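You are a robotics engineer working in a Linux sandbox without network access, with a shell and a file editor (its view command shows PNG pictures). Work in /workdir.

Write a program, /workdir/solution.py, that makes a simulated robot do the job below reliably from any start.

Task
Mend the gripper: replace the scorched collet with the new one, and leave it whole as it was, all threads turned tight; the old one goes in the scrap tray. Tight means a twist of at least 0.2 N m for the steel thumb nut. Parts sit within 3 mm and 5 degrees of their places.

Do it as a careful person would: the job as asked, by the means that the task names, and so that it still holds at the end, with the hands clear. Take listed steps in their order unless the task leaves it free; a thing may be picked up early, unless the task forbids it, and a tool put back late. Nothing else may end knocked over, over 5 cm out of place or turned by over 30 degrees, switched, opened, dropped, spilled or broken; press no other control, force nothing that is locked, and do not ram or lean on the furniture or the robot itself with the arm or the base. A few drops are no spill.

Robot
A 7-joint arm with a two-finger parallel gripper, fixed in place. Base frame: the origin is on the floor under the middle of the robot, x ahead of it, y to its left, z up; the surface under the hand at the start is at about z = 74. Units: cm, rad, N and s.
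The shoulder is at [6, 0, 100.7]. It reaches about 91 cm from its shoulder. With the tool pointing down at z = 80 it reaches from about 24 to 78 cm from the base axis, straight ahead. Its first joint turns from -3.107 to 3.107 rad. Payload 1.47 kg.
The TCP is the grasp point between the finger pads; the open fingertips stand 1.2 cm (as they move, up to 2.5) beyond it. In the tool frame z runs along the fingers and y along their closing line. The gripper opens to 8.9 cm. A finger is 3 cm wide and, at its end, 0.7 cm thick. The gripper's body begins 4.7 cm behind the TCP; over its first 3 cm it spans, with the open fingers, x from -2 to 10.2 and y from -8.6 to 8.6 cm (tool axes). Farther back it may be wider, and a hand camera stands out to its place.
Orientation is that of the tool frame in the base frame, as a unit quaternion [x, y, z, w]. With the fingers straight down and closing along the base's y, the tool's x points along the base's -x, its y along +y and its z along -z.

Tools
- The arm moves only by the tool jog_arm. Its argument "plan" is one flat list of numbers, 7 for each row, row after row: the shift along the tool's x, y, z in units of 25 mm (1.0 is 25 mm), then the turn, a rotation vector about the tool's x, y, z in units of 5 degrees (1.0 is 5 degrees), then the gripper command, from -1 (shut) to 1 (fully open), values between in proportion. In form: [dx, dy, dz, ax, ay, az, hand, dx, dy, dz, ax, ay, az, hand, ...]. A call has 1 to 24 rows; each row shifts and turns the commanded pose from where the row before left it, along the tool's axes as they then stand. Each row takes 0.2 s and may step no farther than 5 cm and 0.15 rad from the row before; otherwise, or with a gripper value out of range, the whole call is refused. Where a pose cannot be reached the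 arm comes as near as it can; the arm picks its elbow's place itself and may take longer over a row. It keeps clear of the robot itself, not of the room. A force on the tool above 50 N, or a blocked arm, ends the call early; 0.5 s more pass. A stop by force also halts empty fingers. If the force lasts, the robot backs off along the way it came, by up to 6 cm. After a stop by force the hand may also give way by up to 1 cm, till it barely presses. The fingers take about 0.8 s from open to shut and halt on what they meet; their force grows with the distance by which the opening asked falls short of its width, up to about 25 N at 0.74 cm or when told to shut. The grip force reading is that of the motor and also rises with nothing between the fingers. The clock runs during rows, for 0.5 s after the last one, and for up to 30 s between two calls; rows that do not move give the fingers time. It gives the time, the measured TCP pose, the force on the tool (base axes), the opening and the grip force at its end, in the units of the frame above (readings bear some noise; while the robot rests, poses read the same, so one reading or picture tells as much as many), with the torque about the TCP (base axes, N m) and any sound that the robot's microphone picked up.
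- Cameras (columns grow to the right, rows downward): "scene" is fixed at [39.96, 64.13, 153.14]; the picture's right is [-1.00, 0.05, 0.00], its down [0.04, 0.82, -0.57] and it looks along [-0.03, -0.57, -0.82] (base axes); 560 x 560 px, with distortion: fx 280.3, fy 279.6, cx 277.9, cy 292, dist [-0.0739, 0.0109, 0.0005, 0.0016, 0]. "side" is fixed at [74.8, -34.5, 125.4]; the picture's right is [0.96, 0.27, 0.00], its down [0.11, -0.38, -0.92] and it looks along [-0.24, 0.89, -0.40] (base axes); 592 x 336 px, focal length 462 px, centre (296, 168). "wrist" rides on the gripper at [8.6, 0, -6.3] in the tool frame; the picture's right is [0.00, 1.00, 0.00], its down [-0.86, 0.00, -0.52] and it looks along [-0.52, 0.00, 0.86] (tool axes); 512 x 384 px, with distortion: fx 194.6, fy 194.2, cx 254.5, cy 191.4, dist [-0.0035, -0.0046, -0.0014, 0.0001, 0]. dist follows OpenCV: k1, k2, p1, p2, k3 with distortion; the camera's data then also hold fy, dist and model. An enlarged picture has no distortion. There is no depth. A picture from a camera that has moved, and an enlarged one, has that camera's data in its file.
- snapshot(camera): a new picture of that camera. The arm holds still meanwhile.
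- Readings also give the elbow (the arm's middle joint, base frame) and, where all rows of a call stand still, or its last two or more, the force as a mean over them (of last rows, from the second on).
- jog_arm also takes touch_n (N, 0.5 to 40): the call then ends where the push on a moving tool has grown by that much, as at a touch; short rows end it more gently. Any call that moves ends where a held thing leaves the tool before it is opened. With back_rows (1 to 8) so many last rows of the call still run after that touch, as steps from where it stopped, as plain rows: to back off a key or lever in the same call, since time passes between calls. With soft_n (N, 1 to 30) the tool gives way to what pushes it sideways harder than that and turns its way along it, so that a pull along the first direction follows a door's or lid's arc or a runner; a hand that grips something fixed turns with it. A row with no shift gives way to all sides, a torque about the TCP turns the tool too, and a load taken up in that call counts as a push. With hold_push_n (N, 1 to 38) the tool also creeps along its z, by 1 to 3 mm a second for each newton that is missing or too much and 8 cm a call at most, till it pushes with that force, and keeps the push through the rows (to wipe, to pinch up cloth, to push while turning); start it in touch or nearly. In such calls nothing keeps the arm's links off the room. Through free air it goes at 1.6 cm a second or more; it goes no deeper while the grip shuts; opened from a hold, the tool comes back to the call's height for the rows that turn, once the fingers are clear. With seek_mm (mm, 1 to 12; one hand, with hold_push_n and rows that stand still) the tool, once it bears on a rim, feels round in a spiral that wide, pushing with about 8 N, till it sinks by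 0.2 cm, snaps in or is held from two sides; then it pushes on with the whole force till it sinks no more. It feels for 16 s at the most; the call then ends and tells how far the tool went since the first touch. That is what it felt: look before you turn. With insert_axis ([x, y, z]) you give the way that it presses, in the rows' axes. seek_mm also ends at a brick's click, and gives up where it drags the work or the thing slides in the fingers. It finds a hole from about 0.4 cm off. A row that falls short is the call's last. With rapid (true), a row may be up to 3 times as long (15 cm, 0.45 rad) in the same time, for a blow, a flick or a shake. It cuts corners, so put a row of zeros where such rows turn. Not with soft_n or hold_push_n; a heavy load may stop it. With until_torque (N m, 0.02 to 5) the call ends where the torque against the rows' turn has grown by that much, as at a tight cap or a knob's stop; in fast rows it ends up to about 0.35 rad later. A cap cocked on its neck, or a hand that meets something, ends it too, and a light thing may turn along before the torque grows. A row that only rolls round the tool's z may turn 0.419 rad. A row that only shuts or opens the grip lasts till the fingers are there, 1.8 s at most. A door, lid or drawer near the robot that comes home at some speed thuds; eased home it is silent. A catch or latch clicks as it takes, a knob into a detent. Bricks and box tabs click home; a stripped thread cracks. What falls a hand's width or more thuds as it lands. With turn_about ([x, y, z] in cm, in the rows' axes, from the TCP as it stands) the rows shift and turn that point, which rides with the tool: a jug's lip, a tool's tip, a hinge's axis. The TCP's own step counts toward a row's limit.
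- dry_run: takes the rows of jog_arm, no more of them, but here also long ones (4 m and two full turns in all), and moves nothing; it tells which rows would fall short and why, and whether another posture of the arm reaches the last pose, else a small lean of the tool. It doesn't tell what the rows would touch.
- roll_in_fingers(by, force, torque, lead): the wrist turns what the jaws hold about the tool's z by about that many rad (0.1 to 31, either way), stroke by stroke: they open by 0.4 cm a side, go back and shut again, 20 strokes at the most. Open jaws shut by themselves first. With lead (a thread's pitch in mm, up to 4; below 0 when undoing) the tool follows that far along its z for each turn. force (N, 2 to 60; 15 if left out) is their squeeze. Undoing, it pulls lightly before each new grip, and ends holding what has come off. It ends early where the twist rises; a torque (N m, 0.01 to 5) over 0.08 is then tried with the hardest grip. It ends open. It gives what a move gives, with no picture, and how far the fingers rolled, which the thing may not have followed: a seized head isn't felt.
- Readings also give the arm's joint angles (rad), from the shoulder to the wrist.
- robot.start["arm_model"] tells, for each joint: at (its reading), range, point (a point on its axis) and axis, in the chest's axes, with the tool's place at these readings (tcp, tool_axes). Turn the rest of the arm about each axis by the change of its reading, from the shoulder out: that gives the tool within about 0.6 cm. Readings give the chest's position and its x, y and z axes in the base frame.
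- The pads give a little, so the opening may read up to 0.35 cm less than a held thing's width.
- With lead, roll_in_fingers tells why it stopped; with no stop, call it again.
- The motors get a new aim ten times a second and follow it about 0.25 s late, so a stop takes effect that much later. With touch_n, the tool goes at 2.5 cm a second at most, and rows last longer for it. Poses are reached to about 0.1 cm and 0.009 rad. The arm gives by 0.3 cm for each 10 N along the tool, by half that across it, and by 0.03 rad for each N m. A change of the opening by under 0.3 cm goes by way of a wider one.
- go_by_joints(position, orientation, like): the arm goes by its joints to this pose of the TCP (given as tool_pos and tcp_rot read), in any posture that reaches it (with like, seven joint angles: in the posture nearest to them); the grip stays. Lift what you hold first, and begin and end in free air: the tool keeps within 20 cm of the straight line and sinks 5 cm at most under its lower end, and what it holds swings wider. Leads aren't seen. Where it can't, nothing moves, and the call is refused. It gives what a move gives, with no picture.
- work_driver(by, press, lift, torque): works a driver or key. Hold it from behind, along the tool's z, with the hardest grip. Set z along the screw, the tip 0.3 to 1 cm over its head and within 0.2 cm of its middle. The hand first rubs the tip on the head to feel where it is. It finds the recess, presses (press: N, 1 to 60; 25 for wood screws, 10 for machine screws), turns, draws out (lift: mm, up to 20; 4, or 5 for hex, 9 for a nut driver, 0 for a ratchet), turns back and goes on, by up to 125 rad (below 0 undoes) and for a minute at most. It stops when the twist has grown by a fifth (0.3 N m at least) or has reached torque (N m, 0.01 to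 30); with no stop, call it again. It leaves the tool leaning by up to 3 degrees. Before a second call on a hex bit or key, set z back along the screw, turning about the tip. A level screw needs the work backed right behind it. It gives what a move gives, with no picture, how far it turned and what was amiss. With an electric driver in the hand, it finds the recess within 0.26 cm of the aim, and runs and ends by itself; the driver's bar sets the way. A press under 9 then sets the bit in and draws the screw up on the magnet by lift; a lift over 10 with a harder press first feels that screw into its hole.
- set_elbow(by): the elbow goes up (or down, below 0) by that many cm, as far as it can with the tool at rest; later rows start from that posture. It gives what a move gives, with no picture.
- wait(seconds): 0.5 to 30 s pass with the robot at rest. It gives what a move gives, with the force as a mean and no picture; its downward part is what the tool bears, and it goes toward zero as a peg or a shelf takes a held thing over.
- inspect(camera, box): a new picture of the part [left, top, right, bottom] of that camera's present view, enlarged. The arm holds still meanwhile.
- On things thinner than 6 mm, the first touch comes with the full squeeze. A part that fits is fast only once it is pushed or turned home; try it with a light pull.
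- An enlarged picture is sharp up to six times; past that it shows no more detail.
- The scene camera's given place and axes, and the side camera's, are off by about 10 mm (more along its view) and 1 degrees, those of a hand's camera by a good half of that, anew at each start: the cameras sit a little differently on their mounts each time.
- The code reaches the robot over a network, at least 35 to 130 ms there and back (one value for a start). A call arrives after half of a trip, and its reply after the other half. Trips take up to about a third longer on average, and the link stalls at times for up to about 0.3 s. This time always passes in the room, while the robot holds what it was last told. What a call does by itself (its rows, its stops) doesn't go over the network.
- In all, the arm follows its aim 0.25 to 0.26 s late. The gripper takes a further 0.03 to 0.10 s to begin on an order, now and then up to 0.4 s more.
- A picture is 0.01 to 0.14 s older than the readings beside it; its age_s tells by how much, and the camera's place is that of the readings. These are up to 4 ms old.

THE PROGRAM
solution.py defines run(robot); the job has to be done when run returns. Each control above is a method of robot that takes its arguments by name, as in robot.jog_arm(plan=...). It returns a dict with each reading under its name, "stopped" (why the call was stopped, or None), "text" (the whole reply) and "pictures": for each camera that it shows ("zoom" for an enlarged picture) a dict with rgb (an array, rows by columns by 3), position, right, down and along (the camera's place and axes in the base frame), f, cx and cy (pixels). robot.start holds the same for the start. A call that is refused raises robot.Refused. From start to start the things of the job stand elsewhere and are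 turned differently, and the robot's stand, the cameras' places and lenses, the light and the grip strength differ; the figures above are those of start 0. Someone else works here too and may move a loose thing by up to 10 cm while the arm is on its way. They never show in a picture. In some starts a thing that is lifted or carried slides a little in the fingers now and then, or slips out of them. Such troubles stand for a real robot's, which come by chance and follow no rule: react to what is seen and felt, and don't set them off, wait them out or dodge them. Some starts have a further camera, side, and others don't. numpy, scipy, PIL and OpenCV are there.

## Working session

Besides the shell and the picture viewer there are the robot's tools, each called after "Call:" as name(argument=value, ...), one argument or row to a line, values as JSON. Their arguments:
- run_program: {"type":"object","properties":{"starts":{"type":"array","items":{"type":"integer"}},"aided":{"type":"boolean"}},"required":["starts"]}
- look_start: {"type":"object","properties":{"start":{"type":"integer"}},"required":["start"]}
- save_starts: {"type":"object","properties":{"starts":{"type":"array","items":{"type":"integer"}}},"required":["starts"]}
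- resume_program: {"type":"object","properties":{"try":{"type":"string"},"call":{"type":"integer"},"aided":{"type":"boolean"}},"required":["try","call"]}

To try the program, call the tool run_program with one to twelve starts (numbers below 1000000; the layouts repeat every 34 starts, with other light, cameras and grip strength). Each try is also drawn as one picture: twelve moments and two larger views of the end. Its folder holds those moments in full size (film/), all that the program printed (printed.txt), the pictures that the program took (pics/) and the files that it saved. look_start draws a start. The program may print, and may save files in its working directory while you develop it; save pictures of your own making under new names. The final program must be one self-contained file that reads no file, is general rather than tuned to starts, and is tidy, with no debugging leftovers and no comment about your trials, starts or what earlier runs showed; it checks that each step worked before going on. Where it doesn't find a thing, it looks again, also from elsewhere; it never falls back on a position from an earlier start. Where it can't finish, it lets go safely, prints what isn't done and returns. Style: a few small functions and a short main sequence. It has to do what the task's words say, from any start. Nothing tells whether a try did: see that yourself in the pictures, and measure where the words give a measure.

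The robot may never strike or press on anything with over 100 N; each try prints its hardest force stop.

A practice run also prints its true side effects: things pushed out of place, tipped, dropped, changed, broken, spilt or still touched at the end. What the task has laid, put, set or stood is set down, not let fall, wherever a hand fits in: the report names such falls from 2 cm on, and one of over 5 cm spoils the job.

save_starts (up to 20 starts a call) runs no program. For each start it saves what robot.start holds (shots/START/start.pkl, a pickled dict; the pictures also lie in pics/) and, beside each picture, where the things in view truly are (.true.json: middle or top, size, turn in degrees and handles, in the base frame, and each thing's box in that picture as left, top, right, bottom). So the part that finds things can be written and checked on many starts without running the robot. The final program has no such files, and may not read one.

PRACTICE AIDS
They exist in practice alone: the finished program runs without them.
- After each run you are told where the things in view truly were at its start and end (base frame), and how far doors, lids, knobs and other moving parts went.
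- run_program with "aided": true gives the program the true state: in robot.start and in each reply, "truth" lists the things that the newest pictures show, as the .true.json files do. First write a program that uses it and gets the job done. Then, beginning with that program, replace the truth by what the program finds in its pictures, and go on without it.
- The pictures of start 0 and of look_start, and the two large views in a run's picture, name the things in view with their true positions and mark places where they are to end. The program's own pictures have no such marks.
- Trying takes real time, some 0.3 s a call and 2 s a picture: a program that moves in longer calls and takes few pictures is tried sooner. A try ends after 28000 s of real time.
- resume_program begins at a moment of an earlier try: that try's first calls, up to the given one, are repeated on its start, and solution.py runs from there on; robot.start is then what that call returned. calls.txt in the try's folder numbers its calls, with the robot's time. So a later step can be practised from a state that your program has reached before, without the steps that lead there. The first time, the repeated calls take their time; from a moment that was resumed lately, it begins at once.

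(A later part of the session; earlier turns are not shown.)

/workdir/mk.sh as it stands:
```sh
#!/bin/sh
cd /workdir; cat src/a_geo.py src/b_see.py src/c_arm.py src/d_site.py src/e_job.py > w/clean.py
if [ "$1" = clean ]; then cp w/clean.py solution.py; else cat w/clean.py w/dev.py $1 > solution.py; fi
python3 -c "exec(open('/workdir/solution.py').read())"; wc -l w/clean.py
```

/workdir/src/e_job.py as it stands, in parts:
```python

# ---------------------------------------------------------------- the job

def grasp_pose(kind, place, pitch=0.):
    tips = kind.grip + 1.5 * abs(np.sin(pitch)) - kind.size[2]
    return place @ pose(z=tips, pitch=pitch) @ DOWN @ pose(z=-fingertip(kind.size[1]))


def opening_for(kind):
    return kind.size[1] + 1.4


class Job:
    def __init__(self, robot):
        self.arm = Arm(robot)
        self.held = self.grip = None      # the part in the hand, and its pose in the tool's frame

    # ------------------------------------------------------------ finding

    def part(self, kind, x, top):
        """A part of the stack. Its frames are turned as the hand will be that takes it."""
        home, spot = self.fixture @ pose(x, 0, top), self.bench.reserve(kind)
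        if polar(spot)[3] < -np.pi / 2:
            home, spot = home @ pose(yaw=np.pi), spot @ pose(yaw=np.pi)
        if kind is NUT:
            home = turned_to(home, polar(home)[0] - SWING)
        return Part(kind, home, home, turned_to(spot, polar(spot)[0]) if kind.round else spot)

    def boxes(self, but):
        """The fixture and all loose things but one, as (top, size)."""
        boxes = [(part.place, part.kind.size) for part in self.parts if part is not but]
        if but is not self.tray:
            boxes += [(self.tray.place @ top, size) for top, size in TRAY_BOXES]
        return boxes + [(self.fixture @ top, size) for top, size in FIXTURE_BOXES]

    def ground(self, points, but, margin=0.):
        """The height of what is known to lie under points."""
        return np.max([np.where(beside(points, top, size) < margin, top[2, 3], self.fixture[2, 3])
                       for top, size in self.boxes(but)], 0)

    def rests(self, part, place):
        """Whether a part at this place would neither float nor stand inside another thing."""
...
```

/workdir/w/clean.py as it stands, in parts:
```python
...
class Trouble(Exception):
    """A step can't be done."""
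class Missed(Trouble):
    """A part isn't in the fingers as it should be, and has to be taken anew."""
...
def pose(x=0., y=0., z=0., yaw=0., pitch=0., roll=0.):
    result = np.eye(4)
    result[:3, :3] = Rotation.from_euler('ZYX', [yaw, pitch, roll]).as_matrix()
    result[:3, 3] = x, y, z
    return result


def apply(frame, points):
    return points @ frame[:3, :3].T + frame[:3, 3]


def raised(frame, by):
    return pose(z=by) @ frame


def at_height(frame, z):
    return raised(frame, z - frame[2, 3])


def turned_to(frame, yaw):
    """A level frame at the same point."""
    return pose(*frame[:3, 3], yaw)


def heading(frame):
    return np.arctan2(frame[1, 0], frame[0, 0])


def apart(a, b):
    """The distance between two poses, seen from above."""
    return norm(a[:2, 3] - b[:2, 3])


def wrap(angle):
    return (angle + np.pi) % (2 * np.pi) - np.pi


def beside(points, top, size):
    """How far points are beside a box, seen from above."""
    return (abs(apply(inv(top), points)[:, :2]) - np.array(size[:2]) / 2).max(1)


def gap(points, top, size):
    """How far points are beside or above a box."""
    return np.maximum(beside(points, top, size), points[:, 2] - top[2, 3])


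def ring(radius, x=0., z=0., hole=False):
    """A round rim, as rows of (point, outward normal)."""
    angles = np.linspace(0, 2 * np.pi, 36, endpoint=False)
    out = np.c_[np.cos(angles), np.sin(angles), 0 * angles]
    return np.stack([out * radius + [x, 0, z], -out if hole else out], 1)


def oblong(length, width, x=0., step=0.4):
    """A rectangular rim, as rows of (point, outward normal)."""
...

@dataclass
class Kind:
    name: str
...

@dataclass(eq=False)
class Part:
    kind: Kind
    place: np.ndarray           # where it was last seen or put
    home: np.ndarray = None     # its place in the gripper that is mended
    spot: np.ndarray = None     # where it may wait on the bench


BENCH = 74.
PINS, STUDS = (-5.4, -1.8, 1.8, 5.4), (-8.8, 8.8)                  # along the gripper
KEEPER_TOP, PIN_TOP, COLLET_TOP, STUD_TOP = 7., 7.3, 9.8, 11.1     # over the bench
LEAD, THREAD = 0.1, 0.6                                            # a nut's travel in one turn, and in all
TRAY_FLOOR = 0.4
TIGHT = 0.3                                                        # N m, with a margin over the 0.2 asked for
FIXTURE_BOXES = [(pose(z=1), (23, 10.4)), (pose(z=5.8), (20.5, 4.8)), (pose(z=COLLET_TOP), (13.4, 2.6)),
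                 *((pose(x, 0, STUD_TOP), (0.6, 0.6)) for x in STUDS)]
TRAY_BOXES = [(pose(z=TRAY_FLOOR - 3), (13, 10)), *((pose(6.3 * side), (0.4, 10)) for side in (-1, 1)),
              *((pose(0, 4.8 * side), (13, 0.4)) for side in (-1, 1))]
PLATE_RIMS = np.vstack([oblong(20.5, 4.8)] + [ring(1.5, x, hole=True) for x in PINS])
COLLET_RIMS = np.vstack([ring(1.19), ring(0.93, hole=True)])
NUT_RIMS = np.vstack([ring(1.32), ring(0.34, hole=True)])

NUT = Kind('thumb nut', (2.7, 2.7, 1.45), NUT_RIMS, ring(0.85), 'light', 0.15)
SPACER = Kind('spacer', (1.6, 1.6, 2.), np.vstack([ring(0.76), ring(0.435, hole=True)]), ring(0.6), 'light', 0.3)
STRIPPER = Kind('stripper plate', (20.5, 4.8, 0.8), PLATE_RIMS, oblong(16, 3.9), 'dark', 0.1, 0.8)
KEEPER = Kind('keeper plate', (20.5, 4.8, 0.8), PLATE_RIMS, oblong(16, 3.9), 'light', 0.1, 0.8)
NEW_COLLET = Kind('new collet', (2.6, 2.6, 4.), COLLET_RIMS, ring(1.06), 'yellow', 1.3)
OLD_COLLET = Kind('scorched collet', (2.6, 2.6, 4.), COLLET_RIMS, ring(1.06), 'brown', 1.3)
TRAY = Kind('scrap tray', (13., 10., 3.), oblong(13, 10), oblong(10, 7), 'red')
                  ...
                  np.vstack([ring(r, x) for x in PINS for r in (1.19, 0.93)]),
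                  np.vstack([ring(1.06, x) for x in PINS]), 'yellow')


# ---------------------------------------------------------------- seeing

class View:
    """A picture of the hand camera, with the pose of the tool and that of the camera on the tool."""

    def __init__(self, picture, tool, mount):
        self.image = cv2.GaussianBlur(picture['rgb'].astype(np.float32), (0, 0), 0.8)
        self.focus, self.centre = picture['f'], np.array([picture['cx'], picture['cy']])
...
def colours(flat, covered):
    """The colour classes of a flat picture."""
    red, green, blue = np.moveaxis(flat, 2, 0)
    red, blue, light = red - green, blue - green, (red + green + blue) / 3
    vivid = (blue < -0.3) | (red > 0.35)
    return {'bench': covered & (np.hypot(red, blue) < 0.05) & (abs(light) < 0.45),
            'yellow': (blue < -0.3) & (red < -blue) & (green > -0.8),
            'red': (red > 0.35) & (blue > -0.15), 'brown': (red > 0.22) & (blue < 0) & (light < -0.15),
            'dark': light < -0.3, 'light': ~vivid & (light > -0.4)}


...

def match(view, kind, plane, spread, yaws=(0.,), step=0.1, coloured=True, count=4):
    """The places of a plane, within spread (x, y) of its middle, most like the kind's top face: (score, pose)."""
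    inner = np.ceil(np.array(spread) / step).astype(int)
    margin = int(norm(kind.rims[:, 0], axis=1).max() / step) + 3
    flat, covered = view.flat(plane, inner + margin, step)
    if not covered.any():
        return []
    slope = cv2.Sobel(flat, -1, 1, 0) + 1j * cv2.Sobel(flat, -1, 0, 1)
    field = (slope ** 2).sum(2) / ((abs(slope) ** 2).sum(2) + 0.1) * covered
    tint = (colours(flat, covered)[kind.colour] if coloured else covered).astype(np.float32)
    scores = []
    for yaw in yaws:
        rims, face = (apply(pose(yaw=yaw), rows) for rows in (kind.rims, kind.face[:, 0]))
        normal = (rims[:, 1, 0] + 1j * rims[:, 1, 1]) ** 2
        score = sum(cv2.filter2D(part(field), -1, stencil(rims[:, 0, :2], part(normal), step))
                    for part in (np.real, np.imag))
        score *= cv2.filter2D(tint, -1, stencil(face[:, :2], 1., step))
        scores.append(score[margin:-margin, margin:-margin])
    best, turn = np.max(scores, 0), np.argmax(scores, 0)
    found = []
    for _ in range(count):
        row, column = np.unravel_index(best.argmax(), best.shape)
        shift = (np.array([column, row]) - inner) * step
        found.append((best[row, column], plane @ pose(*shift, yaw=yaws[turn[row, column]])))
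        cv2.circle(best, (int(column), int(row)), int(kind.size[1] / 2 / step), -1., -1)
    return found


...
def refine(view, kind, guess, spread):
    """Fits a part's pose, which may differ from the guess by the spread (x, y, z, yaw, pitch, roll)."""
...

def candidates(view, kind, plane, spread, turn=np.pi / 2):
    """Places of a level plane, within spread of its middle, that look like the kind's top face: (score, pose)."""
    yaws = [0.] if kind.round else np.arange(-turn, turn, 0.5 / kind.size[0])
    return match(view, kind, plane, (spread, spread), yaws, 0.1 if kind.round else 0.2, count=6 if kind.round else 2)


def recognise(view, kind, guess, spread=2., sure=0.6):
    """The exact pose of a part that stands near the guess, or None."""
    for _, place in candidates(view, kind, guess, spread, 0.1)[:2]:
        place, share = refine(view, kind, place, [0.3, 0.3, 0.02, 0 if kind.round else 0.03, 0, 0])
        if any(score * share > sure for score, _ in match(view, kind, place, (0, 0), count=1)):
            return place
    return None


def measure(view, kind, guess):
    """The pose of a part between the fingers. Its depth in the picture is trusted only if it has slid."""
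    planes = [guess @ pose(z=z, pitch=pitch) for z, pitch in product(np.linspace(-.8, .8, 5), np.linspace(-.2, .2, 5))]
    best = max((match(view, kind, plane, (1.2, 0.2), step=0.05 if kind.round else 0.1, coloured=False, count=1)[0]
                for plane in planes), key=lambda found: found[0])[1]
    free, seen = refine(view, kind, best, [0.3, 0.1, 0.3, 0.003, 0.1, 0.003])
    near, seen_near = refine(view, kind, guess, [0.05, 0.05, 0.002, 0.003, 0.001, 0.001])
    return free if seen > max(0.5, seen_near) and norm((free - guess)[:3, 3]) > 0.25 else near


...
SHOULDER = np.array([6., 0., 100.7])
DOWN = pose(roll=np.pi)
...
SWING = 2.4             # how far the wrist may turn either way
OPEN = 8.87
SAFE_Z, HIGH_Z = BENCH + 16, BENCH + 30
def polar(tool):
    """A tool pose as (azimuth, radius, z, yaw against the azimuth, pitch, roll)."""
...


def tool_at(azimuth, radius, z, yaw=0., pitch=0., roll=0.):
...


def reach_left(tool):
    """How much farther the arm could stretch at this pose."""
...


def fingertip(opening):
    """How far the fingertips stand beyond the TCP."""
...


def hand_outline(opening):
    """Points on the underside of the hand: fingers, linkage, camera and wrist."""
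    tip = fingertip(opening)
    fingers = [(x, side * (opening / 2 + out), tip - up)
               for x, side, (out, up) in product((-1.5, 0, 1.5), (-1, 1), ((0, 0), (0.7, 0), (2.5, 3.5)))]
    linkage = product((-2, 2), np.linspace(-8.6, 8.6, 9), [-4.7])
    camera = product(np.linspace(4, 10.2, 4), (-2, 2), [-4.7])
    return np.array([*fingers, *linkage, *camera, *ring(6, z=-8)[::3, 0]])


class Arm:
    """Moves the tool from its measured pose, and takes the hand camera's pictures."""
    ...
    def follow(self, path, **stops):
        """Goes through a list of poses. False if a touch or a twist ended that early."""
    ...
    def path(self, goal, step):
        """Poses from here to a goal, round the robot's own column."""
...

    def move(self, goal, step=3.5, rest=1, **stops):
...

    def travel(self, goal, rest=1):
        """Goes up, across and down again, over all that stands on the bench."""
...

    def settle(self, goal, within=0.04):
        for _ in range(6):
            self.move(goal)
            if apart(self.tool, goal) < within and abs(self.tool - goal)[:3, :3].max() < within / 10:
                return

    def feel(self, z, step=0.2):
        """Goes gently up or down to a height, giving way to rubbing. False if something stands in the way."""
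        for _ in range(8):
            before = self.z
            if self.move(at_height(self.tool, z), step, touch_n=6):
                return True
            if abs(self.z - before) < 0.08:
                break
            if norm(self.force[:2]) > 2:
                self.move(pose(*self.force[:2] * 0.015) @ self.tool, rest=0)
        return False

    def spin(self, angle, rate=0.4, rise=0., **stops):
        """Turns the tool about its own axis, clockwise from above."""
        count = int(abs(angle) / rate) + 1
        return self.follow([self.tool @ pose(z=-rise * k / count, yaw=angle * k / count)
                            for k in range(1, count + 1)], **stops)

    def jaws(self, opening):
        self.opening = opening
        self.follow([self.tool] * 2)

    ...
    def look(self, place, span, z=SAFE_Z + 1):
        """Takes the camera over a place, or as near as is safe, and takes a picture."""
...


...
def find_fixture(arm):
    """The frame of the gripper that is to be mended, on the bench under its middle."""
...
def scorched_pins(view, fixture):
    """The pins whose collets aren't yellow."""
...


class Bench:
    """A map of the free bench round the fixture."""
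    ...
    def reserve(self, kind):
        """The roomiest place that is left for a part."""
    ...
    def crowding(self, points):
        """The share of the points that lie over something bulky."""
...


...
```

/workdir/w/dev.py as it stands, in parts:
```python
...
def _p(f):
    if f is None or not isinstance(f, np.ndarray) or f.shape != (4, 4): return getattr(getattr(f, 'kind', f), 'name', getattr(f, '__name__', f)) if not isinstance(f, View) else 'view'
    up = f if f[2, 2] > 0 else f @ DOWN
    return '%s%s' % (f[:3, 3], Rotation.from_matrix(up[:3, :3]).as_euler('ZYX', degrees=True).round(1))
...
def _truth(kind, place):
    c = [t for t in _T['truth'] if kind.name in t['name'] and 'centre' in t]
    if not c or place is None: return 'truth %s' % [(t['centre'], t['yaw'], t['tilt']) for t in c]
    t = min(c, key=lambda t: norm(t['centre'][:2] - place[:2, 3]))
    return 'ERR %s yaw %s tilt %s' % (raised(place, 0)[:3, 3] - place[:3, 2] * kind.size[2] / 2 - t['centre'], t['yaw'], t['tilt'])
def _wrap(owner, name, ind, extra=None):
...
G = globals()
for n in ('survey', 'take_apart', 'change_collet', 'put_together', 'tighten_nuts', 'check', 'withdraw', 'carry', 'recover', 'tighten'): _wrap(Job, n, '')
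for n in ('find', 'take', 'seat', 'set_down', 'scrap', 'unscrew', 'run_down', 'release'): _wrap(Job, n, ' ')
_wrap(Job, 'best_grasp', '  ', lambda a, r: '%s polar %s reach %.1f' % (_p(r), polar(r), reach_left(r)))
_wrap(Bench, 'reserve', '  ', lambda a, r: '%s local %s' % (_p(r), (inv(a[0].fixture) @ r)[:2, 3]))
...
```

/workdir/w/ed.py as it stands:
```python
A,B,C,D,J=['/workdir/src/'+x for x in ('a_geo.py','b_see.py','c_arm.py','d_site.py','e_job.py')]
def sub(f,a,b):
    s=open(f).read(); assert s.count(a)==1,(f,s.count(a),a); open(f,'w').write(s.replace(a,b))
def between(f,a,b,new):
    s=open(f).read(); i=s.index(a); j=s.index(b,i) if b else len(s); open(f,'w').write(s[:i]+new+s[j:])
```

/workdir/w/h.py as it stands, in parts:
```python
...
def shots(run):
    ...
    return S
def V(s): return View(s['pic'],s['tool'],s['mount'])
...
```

View /workdir/w/m.png

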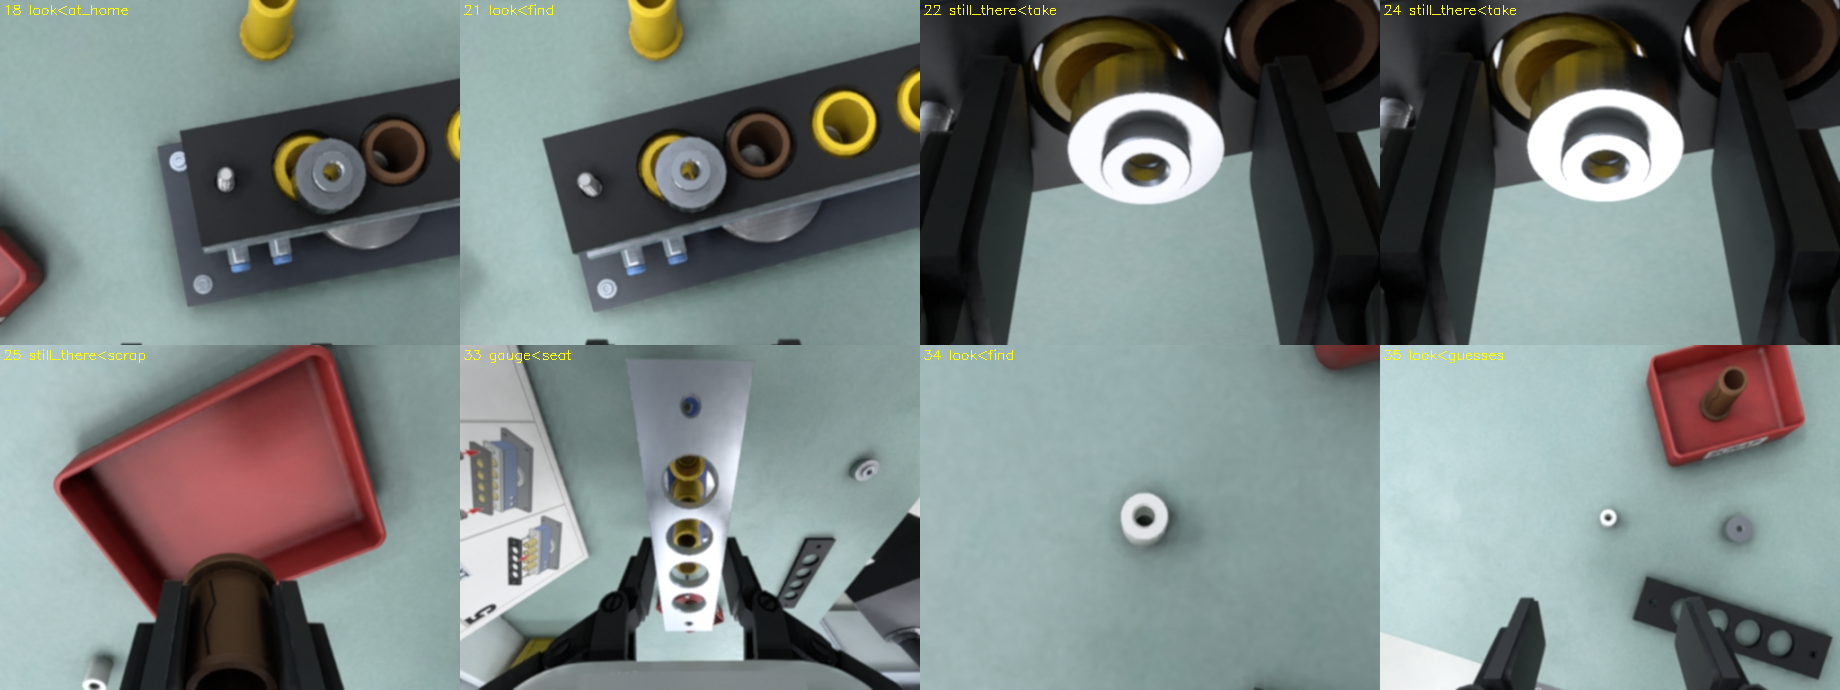

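```bash
cd /workdir && python3 - <<'E'
exec(open('/workdir/w/ed.py').read())
# ---- geometry / kinds
between(A,'def beside','def gap','''def beside(points, top, size):
    """How far points are beside a box, seen from above."""
    return (abs(apply(inv(top), points)[..., :2]) - np.array(size[:2]) / 2).max(-1)


''')
between(A,'@dataclass\nclass Kind','BENCH = 74.','''@dataclass(eq=False)
class Kind:
    """A sort of part, standing or lying in one way. A part on its side has its frame on its axis, x toward its top."""
    name: str
    size: tuple              # length, width, height of the frame over the ground
    rims: np.ndarray         # edges of the top face
    face: np.ndarray         # points on the top face
    colour: str
    grip: float = 0.15       # height of the fingertips over the ground when it is gripped
    wall: float = 0.         # depth of the side walls that can't be told from the top face
    righted: 'Kind' = None   # if it has fallen over: what a quarter turn makes of it

    @property
    def round(self):
        return self.size[0] == self.size[1]


@dataclass(eq=False)
class Part:
    kind: Kind
    place: np.ndarray           # where it was last seen or put
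    home: np.ndarray = None     # its place in the gripper that is mended
    spot: np.ndarray = None     # where it may wait on the bench


''')
sub(A,"TIGHT = 0.3                                                        # N m, with a margin over the 0.2 asked for",
      "SNUG, TIGHT = 0.22, 0.27                                           # N m; 0.2 is asked for")
sub(A,"ring(0.85), 'light', 0.15)","ring(0.85), 'light', 0.25)")
sub(A,"""for x in PINS]), 'yellow')
""","""for x in PINS]), 'yellow')

NUT_ON_EDGE = Kind(NUT.name, (1.45, 2.7, 1.35), np.vstack([oblong(1, 2.7, 0.225, 0.15), oblong(0.45, 1.5, -0.5, 0.15)]),
                   oblong(0.5, 2, 0.2), 'any', righted=NUT)
FALLEN = [NUT_ON_EDGE,
          Kind(NUT.name, NUT.size, np.vstack([ring(1.32, z=-0.45), ring(0.72)]), ring(0.55), 'light', righted=NUT_ON_EDGE),
          Kind(SPACER.name, (2., 1.6, 0.8), oblong(2, 1.6, step=0.15), oblong(1.4, 1), 'light', righted=SPACER),
          *(Kind(kind.name, (4., 2.6, 1.45), np.vstack([oblong(3.6, 2.6, 0.2, 0.2), oblong(0.4, 3.3, -1.8, 0.2)]),
                 oblong(3, 1.6), kind.colour, righted=kind) for kind in (NEW_COLLET, OLD_COLLET))]
""")
sub(A,"PLATE_RIMS = np","PLATE_RIMS = np") 
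# ---- seeing
sub(B,"'dark': light < -0.3, 'light'","'any': covered, 'dark': light < -0.3, 'light'")
between(B,'def candidates','def measure','''def candidates(view, kind, plane, spread, turn=np.pi / 2):
    """Places of a level plane, within spread of its middle, that look like the kind's top face: (score, pose)."""
    turn = np.pi if kind.righted else turn
    yaws = [0.] if kind.round else np.arange(-turn, turn, min(0.13, 0.5 / kind.size[0]))
    return match(view, kind, plane, (spread, spread), yaws, 0.1 if kind.size[0] < 5 else 0.2)


def recognise(view, kind, guess, spread=2., sure=0.7):
    """The exact pose of a part that stands near the guess, or None."""
    for _, place in candidates(view, kind, guess, spread, 0.1)[:2]:
        place = refine(view, kind, place, [0.3, 0.3, 0.02, 0 if kind.round else 0.03, 0, 0])[0]
        if any(score > sure for score, _ in match(view, kind, place, (0, 0), count=1)):
            return place
    return None


''')
sub(B,'coloured=True, count=4','coloured=True, count=6')
# ---- arm
between(C,'    def settle','    def feel','''    def settle(self, goal, within=0.04):
        for _ in range(8):
            self.move(goal)
            if apart(self.tool, goal) < within and abs(wrap(heading(self.tool) - heading(goal))) < within / 6:
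                return

''')
between(C,'    def spin','    def jaws','''    def spin(self, goal, rate=0.4, **stops):
        """Centres the upright tool on a goal close by, and turns it to that goal about its own axis."""
        start, end = polar(self.tool), polar(goal)
        count = int(abs(end[3] - start[3]) / rate) + 2
        return self.follow([tool_at(*end[:2], *step) for step in np.linspace(start[2:4], end[2:4], count)], **stops)

''')
sub(C,"*camera, *ring(6, z=-8)[::3, 0]])","*camera, *np.vstack([ring(5.5, z=z)[::3, 0] for z in (-9, -16, -23)])])")
open(J,'w').write('''

# ---------------------------------------------------------------- the job

RIGHTING = 0.45     # the tool's pitch on a fallen part, from which it can turn by a quarter without meeting the bench


def grasp_pose(kind, place, pitch=0.):
    """The tool's pose on a part. A leaning hand grips with the low corner of its fingers."""
    corner = np.clip(3 * pitch, -1.2, 1.2) * kind.round
    shift = 0 if kind.round or not kind.righted else kind.size[2] - 0.8
    tips = kind.grip + (1.5 - abs(corner)) * abs(np.sin(pitch)) - kind.size[2]
    return place @ pose(shift, 0, tips, pitch=pitch) @ DOWN @ pose(-corner, 0, -fingertip(kind.size[1]))


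def opening_for(kind):
    return kind.size[1] + (2.2 if kind.righted else 1.4)


def attitudes(kind):
    """The ways in which a part may stand or lie. A nut on its head comes first, as it looks like an upright one too."""
    while kind.righted:
        kind = kind.righted
    fallen = [other for other in FALLEN if other.name == kind.name]
    return [other for other in fallen if other.round] + [kind] + [other for other in fallen if not other.round]


def all_round(place):
    """A place, turned in all the ways that the wrist can follow."""
    return [turned_to(place, polar(place)[0] + yaw) for yaw in np.arange(-2.2, 2.3, 0.2)]


class Job:
    def __init__(self, robot):
        self.arm = Arm(robot)
        self.held = self.grip = None      # the part in the hand, and its pose in the tool's frame

    # ------------------------------------------------------------ what stands where

    def part(self, kind, x, top):
        """A part of the stack. Its frames are turned as the hand will be that takes it."""
        home, spot = self.fixture @ pose(x, 0, top), self.bench.reserve(kind)
        if polar(spot)[3] < -np.pi / 2:
            home, spot = home @ pose(yaw=np.pi), spot @ pose(yaw=np.pi)
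        if kind is NUT:
            home = turned_to(home, polar(home)[0] - SWING)
        return Part(kind, home, home, spot)

    def boxes(self, but):
        """The fixture and all loose things but one, as (top, size)."""
        boxes = [(part.place, part.kind.size) for part in self.parts if part is not but]
        if but is not self.tray:
            boxes += [(self.tray.place @ top, size) for top, size in TRAY_BOXES]
        return boxes + [(self.fixture @ top, size) for top, size in FIXTURE_BOXES]

    def ground(self, points, but, margin=0.):
        """The height of what is known to lie under points."""
        return np.max([np.where(beside(points, top, size) < margin, top[2, 3], self.fixture[2, 3])
                       for top, size in self.boxes(but)], 0)

    def rests(self, part, kind, place):
        """Whether a part at this place would neither float nor stand inside another thing."""
        return abs(self.ground(place[:3, 3], part) + kind.size[2] - place[2, 3]) < 0.15

    def in_tray(self, part):
        return beside(part.place[:3, 3], self.tray.place, TRAY.size) < -1

    def roomiest(self, tools, part):
        """Of tool poses at a part, one that is within reach and keeps the hand clear; upright if that can be."""
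        boxes, outline = self.boxes(part), hand_outline(opening_for(part.kind))

        def merit(tool):
            points = apply(tool, outline)
            yaw, pitch = abs(polar(tool)[3:5])
            return (2 * min(1.5, reach_left(tool), reach_left(at_height(tool, SAFE_Z)))
                    + min(1.2, *(gap(points, *box).min() for box in boxes)) - 2 * self.bench.crowding(points)
                    - 0.1 * max(0, 30 - norm(points[-1, :2] - SHOULDER[:2])) - 0.1 * apart(tool, part.place)
                    - 0.3 * (pitch > 0.01) - 0.3 * pitch - 0.02 * yaw - 9 * (yaw > 2.85))

        return max(tools, key=merit)

    # ------------------------------------------------------------ finding

    def sightings(self, part, view, middle, spread, levels=()):
        """Places in a picture that look like the part, on the bench or on other levels; the likeliest first."""
        found = [(score, kind, place) for kind, z in product(attitudes(part.kind), {self.fixture[2, 3], *levels})
                 for score, place in candidates(view, kind, at_height(middle, z + kind.size[2]), spread)
                 if score > 0.45 and self.rests(part, kind, place)]
        return [place for _, _, place in sorted(found, key=lambda one: -one[0])]

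    def guesses(self, part):
        """Where a loose thing may be: where it was last, on anything near there, then ever farther on the bench."""
        yield part.place
        span = 16 + part.kind.size[0] / 2
        levels = [top[2, 3] for top, size in self.boxes(part) if min(size[:2]) > 4 and part.kind.size[0] < 5]
        yield from self.sightings(part, self.arm.look(part.place, span), part.place, 14, levels)[:8]
        spots = [self.fixture @ pose(x, y) for x, y in product((-36, -18, 0, 18, 36), (-22, -6, 10))]
        for spot in sorted(spots, key=lambda spot: apart(spot, part.place)):
            yield from self.sightings(part, self.arm.look(spot, span), spot, 16)[:4]

    def find(self, part):
        tried = []
        for guess in self.guesses(part):
            if any(apart(guess, other) < 1 for other in tried[1:]):
                continue
            tried.append(guess)
            ground = at_height(guess, self.ground(guess[:3, 3], part))
            view = self.arm.look(raised(ground, part.kind.size[2]), 5 + part.kind.size[0] / 2)
            for kind in attitudes(part.kind):
                place = recognise(view, kind, raised(ground, kind.size[2]))
                if place is not None and self.rests(part, kind, place):
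                    if not kind.righted and np.cos(heading(place) - heading(part.place)) < 0:
                        place = place @ pose(yaw=np.pi)
                    part.kind, part.place = kind, place
                    return
        raise Trouble(f"the {part.kind.name} can't be found")

    def still_there(self, part):
        """Looks once more from where the hand is, past the fingers."""
        place = recognise(self.arm.view(part.place, part.kind.size[0] / 2 + 1.5), part.kind, part.place, 0.5, 0.4)
        part.place = part.place if place is None else place
        return place is not None

    def at_home(self, part, sure=0.55):
        return recognise(self.arm.look(part.home, 5 + part.kind.size[0] / 2), part.kind, part.home, 0.2, sure) is not None

    # ------------------------------------------------------------ taking

    def grasps(self, part):
        kind = part.kind
        if part.place is part.home:
            return [grasp_pose(kind, part.home)]
        if kind.round:
            pitches = [RIGHTING] if kind.righted else np.arange(0, -1, -0.15)
            return [grasp_pose(kind, place, pitch) for place, pitch in product(all_round(part.place), pitches)]
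        if kind.righted:
            yaws = [0, np.pi] if kind.righted is SPACER else [0] if abs(polar(part.place @ DOWN)[3]) < 2.8 else [-0.3, 0.3]
            return [grasp_pose(kind, part.place @ pose(yaw=yaw), RIGHTING) for yaw in yaws]
        return [grasp_pose(kind, part.place @ pose(x)) for x in (0, -2, 2)]

    def take(self, part):
        """Grips a part, undoes it if need be, and lifts it clear."""
        arm, kind, loose = self.arm, part.kind, part.place is not part.home
        grasp = self.roomiest(self.grasps(part), part)
        arm.jaws(opening_for(kind))
        above = raised(grasp, kind.size[2] + (2 if kind.righted else 0.6))
        arm.travel(above)
        arm.settle(above, 0.08)
        if not arm.feel(grasp[2, 3], 0.3) and arm.z > grasp[2, 3] + 0.3:
            raise Missed(f'something is in the way at the {kind.name}')
        if loose and not kind.righted and not self.still_there(part):
            raise Missed(f'the {kind.name} is no longer there')
        part.place = part.place.copy()
        arm.jaws(0)
        if abs(arm.width - kind.size[1]) > 0.35:
            raise Missed(f'the {kind.name} is gripped badly')
        x, _, z = (inv(arm.tool) @ part.place)[:3, 3]
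        self.held, self.grip = part, pose(x, 0, z) @ DOWN @ pose(pitch=-polar(grasp)[4])
        if kind is NUT and not loose:
            self.unscrew(part)
        if not arm.feel(self.clear_height(arm.tool), 0.4):
            raise Missed(f"the {kind.name} doesn't come free")

    def carry(self, part, put):
        """Takes a part and puts it somewhere, beginning anew when it is missed or lost.

        A part that has fallen over, or that can't be taken squarely from the bench, is first stood on its spot.
        """
        for _ in range(12):
            try:
                if part.place is not part.home:
                    self.find(part)
                if part is self.old and self.in_tray(part):
                    return
                on_bench = part.place[2, 3] < self.fixture[2, 3] + part.kind.size[2] + 0.2
                self.take(part)
                if part.kind.righted:
                    self.set_right()
                elif put == self.seat and (abs(polar(self.arm.tool)[4]) > 0.05 or not on_bench):
                    self.park()
                else:
                    return put()
            except Missed:
                self.recover(part)
        raise Trouble(f"the {part.kind.name} couldn't be moved")

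    def recover(self, part):
        """Frees the hand after a miss. A part that was lost over its own place may have dropped back into it."""
        arm, lost, self.held = self.arm, self.held, None
        if lost:
            part.place = at_height(turned_to(arm.tool @ self.grip, heading(part.place)), part.place[2, 3])
        arm.jaws(opening_for(part.kind))
        arm.feel(max(arm.z, SAFE_Z), 0.5)
        if lost and apart(part.place, part.home) < 4 and self.at_home(part, 0.33):
            part.place = part.home

    # ------------------------------------------------------------ putting

    def clear_height(self, tool):
        """The least height of the tool at which the hand and what it holds pass safely over everything."""
        kind = self.held.kind
        points = apply(tool, np.vstack([hand_outline(kind.size[1]), apply(self.grip, kind.rims[:, 0] - [0, 0, kind.size[2]])]))
        under = np.maximum(self.ground(points, self.held, 2), self.fixture[2, 3] + 2.8)
        return tool[2, 3] + (under + 1.8 - points[:, 2]).max()

    def haul(self, place):
        """Takes the held part over a place: low, and over the fixture only by the short way from its front."""
        arm, goal = self.arm, place @ inv(self.grip)
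        gates = [pose(*-10 * self.fixture[:3, 1]) @ tool for tool in (arm.tool, goal)
                 if beside(tool[:3, 3], self.fixture, STRIPPER.size) < 0 and apart(arm.tool, goal) > 1]
        for stop in gates + [goal]:
            z = max(map(self.clear_height, [arm.tool] + arm.path(stop, 1.5)))
            arm.move(at_height(arm.tool, z), 2.5, rest=0)
            arm.move(at_height(stop, z), 2.5)

    def release(self, place):
        self.held.place = place
        self.arm.jaws(opening_for(self.held.kind))
        self.held = None
        self.arm.move(at_height(self.arm.tool, SAFE_Z), 2, rest=0)

    def set_down(self, place):
        """Lowers the held part till it stands, and lets go. False if it meets something else."""
        depth = (place @ inv(self.grip))[2, 3]
        self.haul(place)
        self.arm.feel(depth + 0.8, 0.5)
        if self.arm.feel(depth - 1.5, 0.12) or self.arm.z > depth + 1.3:
            return False
        self.release(at_height(turned_to(self.arm.tool @ self.grip, heading(place)), place[2, 3]))
        return True

    def park(self):
        part = self.held
        for _ in range(3):
            spot = at_height(part.spot, self.fixture[2, 3] + part.kind.size[2])
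            tools = [place @ inv(self.grip) for place in (all_round(spot) if part.kind.size[0] < 5 else [spot])]
            part.place = spot
            if self.set_down(self.roomiest(tools, part) @ self.grip):
                return
            part.spot = turned_to(self.bench.reserve(part.kind), heading(part.spot))
        raise Trouble(f"the {part.kind.name} can't be set down")

    def set_right(self):
        """Parks a fallen part with a quarter turn toward upright."""
        was, self.held.kind = self.held.kind, self.held.kind.righted
        down, up = (kind.size[2] / 2 * kind.round for kind in (was, was.righted))
        self.grip = self.grip @ pose(z=-down, pitch=np.pi / 2) @ pose(z=up)
        self.park()

    def scrap(self):
        for _ in range(4):
            floor = raised(self.tray.place, TRAY_FLOOR - TRAY.size[2] + self.held.kind.size[2])
            floor = turned_to(floor, polar(floor)[0])
            self.haul(floor)
            if self.still_there(self.tray) and self.set_down(floor):
                return
            self.find(self.tray)
        raise Trouble("the scorched collet can't be put in the tray")

    def gauge(self):
        """Measures how the part lies between the fingers."""
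        kind, guess = self.held.kind, self.arm.tool @ self.grip
        self.grip = inv(self.arm.tool) @ measure(self.arm.view(guess, kind.size[0] / 2 + 1.5), kind, guess)

    def seat(self):
        """Slides the held part down its pin or studs."""
        arm, part = self.arm, self.held
        place = part.home @ (pose(z=THREAD, yaw=2 * SWING) if part.kind is NUT else pose())
        entry = at_height(place, self.fixture[2, 3] + (PIN_TOP if part is self.new else STUD_TOP) + part.kind.size[2] + 0.3)
        self.haul(place)
        for x, y in ((0, 0), (0, 0), (.15, 0), (-.15, 0), (0, .15), (0, -.15), (.3, 0), (-.3, 0)):
            self.gauge()
            arm.settle(entry @ pose(x, y) @ inv(self.grip))
            depth = (place @ inv(self.grip))[2, 3]
            arm.feel(depth - 0.4)
            if arm.z < depth + 0.3:
                break
            arm.feel(self.clear_height(arm.tool), 0.4)
        else:
            self.park()
            raise Missed(f"the {part.kind.name} doesn't go home")
        if part.kind is NUT:
            part.place = place
            self.screw(part, SNUG, 0.33)
            self.stroke(part, -SWING)       # eased again, lest one nut alone should tilt the stack
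        self.release(part.home)

    # ------------------------------------------------------------ the nuts

    def stroke(self, nut, angle, rate=0.4, **stops):
        """Grips a nut anew and turns it along its thread, clockwise from above. False if it resists."""
        def grasp(yaw):
            return grasp_pose(NUT, turned_to(nut.place, polar(nut.place)[0] + yaw))

        self.arm.jaws(opening_for(NUT))
        self.arm.spin(grasp(angle / 2))
        self.arm.jaws(0)
        lift = nut.place[2, 3] - nut.home[2, 3] - angle * LEAD / (2 * np.pi)
        nut.place = raised(nut.home, np.clip(lift, 0, THREAD))
        return self.arm.spin(grasp(-angle / 2), rate, **stops)

    def unscrew(self, nut):
        for _ in range(20):
            self.stroke(nut, -2 * SWING)
            if self.arm.move(raised(self.arm.tool, 0.9), 0.15, touch_n=6):
                return
        raise Trouble("a thumb nut doesn't come off")

    def screw(self, nut, torque, rate):
        """Turns a nut down till it resists with a torque. Gives the angle that this took."""
        for strokes in range(14):
            if not self.stroke(nut, 2 * SWING, rate, until_torque=torque):
                return (2 * strokes + 1) * SWING - polar(self.arm.tool)[3]
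        raise Trouble("a thumb nut doesn't get tight")

    def tighten(self, nut, torque):
        """Screws a nut down; a tight one is turned on till the fingers slip round it. Gives the angle that was free."""
        above = raised(grasp_pose(NUT, nut.home @ pose(yaw=2 * SWING)), 2)
        self.arm.travel(above)
        self.arm.settle(above, 0.08)
        self.arm.feel(above[2, 3] - 1.9, 0.3)
        angle = self.screw(nut, torque, 0.11)
        if torque == TIGHT:
            self.stroke(nut, 1.6, 0.1)
        self.arm.jaws(opening_for(NUT))
        return angle

    # ------------------------------------------------------------ the steps

    def survey(self):
        """Finds the gripper, its scorched collet, the new one and the tray, and room for the parts."""
        arm = self.arm
        self.fixture = find_fixture(arm)
        views = [arm.look(self.fixture @ pose(x, y), 50, HIGH_Z) for x, y in ((-22, -14), (22, -14), (0, 0))]
        self.bench = Bench(views, self.fixture)
        pins = scorched_pins(arm.look(raised(self.fixture, COLLET_TOP), 9, HIGH_Z - 8), self.fixture)
        if len(pins) != 1:
            raise Trouble(f'{len(pins)} collets look scorched')
        keeper, stripper = self.part(KEEPER, 0, KEEPER_TOP), self.part(STRIPPER, 0, COLLET_TOP)
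        self.nuts = [self.part(NUT, x, COLLET_TOP + NUT.size[2]) for x in STUDS]
        spacers = [self.part(SPACER, x, KEEPER_TOP + SPACER.size[2]) for x in STUDS]
        self.stack = [keeper, *spacers, stripper, *self.nuts]
        self.new = self.part(NEW_COLLET, pins[0], COLLET_TOP)
        self.old = Part(OLD_COLLET, self.new.home, self.new.home, self.new.spot)
        self.tray = Part(TRAY, self.fixture)
        self.parts = [*self.stack, self.old, self.new]
        for part in (self.new, self.tray):
            seen = (place for view in views[::-1] for place in self.sightings(part, view, self.fixture, 36))
            part.place = next(seen, self.fixture)
            self.find(part)

    def take_apart(self):
        for part in self.stack[::-1]:
            self.carry(part, self.park)

    def change_collet(self):
        self.carry(self.old, self.scrap)
        self.carry(self.new, self.seat)

    def put_together(self):
        for part in self.stack:
            self.carry(part, self.seat)

    def tighten_nuts(self):
        """Tightens the nuts in turn, till neither has any play left."""
        for torque in (SNUG, TIGHT):
            for nut in self.nuts:
                self.tighten(nut, torque)
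        if all(max(self.tighten(nut, TIGHT) for nut in self.nuts) > 1.2 for _ in range(4)):
            raise Trouble("the thumb nuts don't stay tight")

    def check(self):
        for part in (self.new, *self.stack[-3:]):
            if not self.at_home(part):
                raise Trouble(f"the {part.kind.name} isn't in its place")
        self.find(self.old)
        if not self.in_tray(self.old):
            raise Trouble("the scorched collet isn't in the tray")

    def withdraw(self):
        """Sets down what the hand holds, and takes the hand clear."""
        with suppress(Trouble):
            if self.held and self.arm.feel(SAFE_Z):
                self.park()
        self.arm.jaws(max(self.arm.width + 1.4, self.arm.opening) if self.arm.width < 7 else OPEN)
        self.arm.move(at_height(self.arm.tool, SAFE_Z + 4))
        self.arm.move(tool_at(polar(self.arm.tool)[0], 45, HIGH_Z))


def run(robot):
    job = Job(robot)
    steps = [job.survey, job.take_apart, job.change_collet, job.put_together, job.tighten_nuts, job.check]
    try:
        while steps:
            steps[0]()
            steps.pop(0)
    except (Trouble, robot.Refused) as trouble:
        print(f'Stopped: {trouble}. Not done: {", ".join(step.__name__.replace("_", " ") for step in steps)}.')
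    with suppress(Trouble, robot.Refused):
        job.withdraw()
''')
s=open('w/dev.py').read()
s=s.replace("'recover', 'tighten'):","'recover'):").replace("'unscrew', 'run_down', 'release'):","'unscrew', 'set_right', 'release'):")
s=s.replace("_wrap(Job, 'best_grasp',","_wrap(Job, 'tighten', '', lambda a, r: '%.2f' % r)\n_wrap(Job, 'screw', ' ', lambda a, r: '%.2f' % r)\n_wrap(Job, 'roomiest',")
s=s.replace("return getattr(getattr(f, 'kind', f), 'name', getattr(f, '__name__', f)) if not isinstance(f, View) else 'view'","k = getattr(f, 'kind', f); return k.name + (' INVERTED' if k.round else ' LYING') * bool(k.righted) if isinstance(k, Kind) else getattr(f, '__name__', f)")
s=s.replace("    if f is None or not isinstance(f, np.ndarray) or f.shape != (4, 4): k =","    if f is None or not isinstance(f, np.ndarray) or f.shape != (4, 4):\n        k =")
s=s.replace("place[:3, 2] * kind.size[2] / 2 -","place[:3, 2] * kind.size[2] / 2 * (kind.round or not kind.righted) -")
open('w/dev.py','w').write(s)
E
./mk.sh; cat > w/t19.py <<'E'
exec(open('/workdir/w/h.py').read())
def ev(s,kind,guess,spread=2):
    v=V(s); out=[]
    for s0,p in candidates(v,kind,guess,spread,.1)[:1]:
        p,sh=refine(v,kind,p,[.3,.3,.02,0 if kind.round else .03,0,0])
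        out+=['%.2f/%.2f'%(s0,sc) for sc,_ in match(v,kind,p,(0,0),count=1)]
    return out[0] if out else None
if __name__=='__main__':
  for run in ('016_start9','016_start2'):
    S=shots(run)
    for i,s in enumerate(S):
        for t in s['truth']:
            if 'centre' not in t or norm(np.array(t['centre'][:2])-s['place'][:2,3])>1.5: continue
            for kind in (NUT,SPACER,NEW_COLLET,TRAY):
                if kind.name in t['name'] and ('find' in s['tag'] or 'still' in s['tag']) and 'calib' not in s['tag']:
                    print(run,i,s['tag'],kind.name,t['tilt'],[ev(s,k,turned_to(pose(*t['centre'][:2],t['foot_top_z'][0]+k.size[2]),heading(s['place'])),.5 if 'still' in s['tag'] else 2) for k in attitudes(kind)])
E
python3 w/t19.py
```

```text
951 w/clean.py
016_start9 16 look<find new collet 0 ['0.93/0.93', '0.44/0.42']
016_start9 17 look<find scrap tray 0 ['0.91/0.91']
016_start9 19 look<find spacer 0 ['0.11/0.11', '0.12/0.06']
016_start9 21 look<find thumb nut 180 ['0.81/0.84', '0.95/0.95', '0.52/0.49']
016_start9 22 still_there<take thumb nut 180 ['0.46/0.39', '0.46/0.45', '0.33/0.15']
016_start9 23 look<find thumb nut 180 ['0.81/0.84', '0.94/0.95', '0.54/0.51']
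016_start9 24 still_there<take thumb nut 180 ['0.43/0.44', '0.49/0.45', '0.32/0.06']
016_start2 16 look<find new collet 0 ['0.91/0.86', '0.48/0.46']
016_start2 17 look<find scrap tray 0 ['0.92/0.91']
016_start2 18 still_there<scrap scrap tray 0 ['0.63/0.57']
016_start2 19 look<find new collet 0 ['0.89/0.88', '0.46/0.46']
016_start2 20 still_there<take new collet 0 ['0.89/0.84', '0.41/0.39']
016_start2 21 look<find new collet 0 ['0.94/0.89', '0.42/0.40']
016_start2 22 still_there<take new collet 0 ['0.88/0.89', '0.29/0.18']
016_start2 27 look<find spacer 0 ['0.98/0.97', '0.56/0.54']
016_start2 28 still_there<take spacer 0 ['0.70/0.71', '0.52/0.43']
016_start2 30 look<find spacer 0 ['0.93/0.95', '0.61/0.46']
016_start2 31 still_there<take spacer 0 ['0.64/0.62', '0.46/0.38']
016_start2 36 look<find thumb nut 0 ['0.49/0.48', '0.95/0.96', '0.42/0.38']
016_start2 37 still_there<take thumb nut 0 ['0.40/0.40', '0.82/0.82', '0.29/0.22']
016_start2 39 look<find thumb nut 0 ['0.48/0.47', '0.93/0.94', '0.41/0.36']
016_start2 40 still_there<take thumb nut 0 ['0.37/0.37', '0.80/0.79', '0.33/0.29']
```

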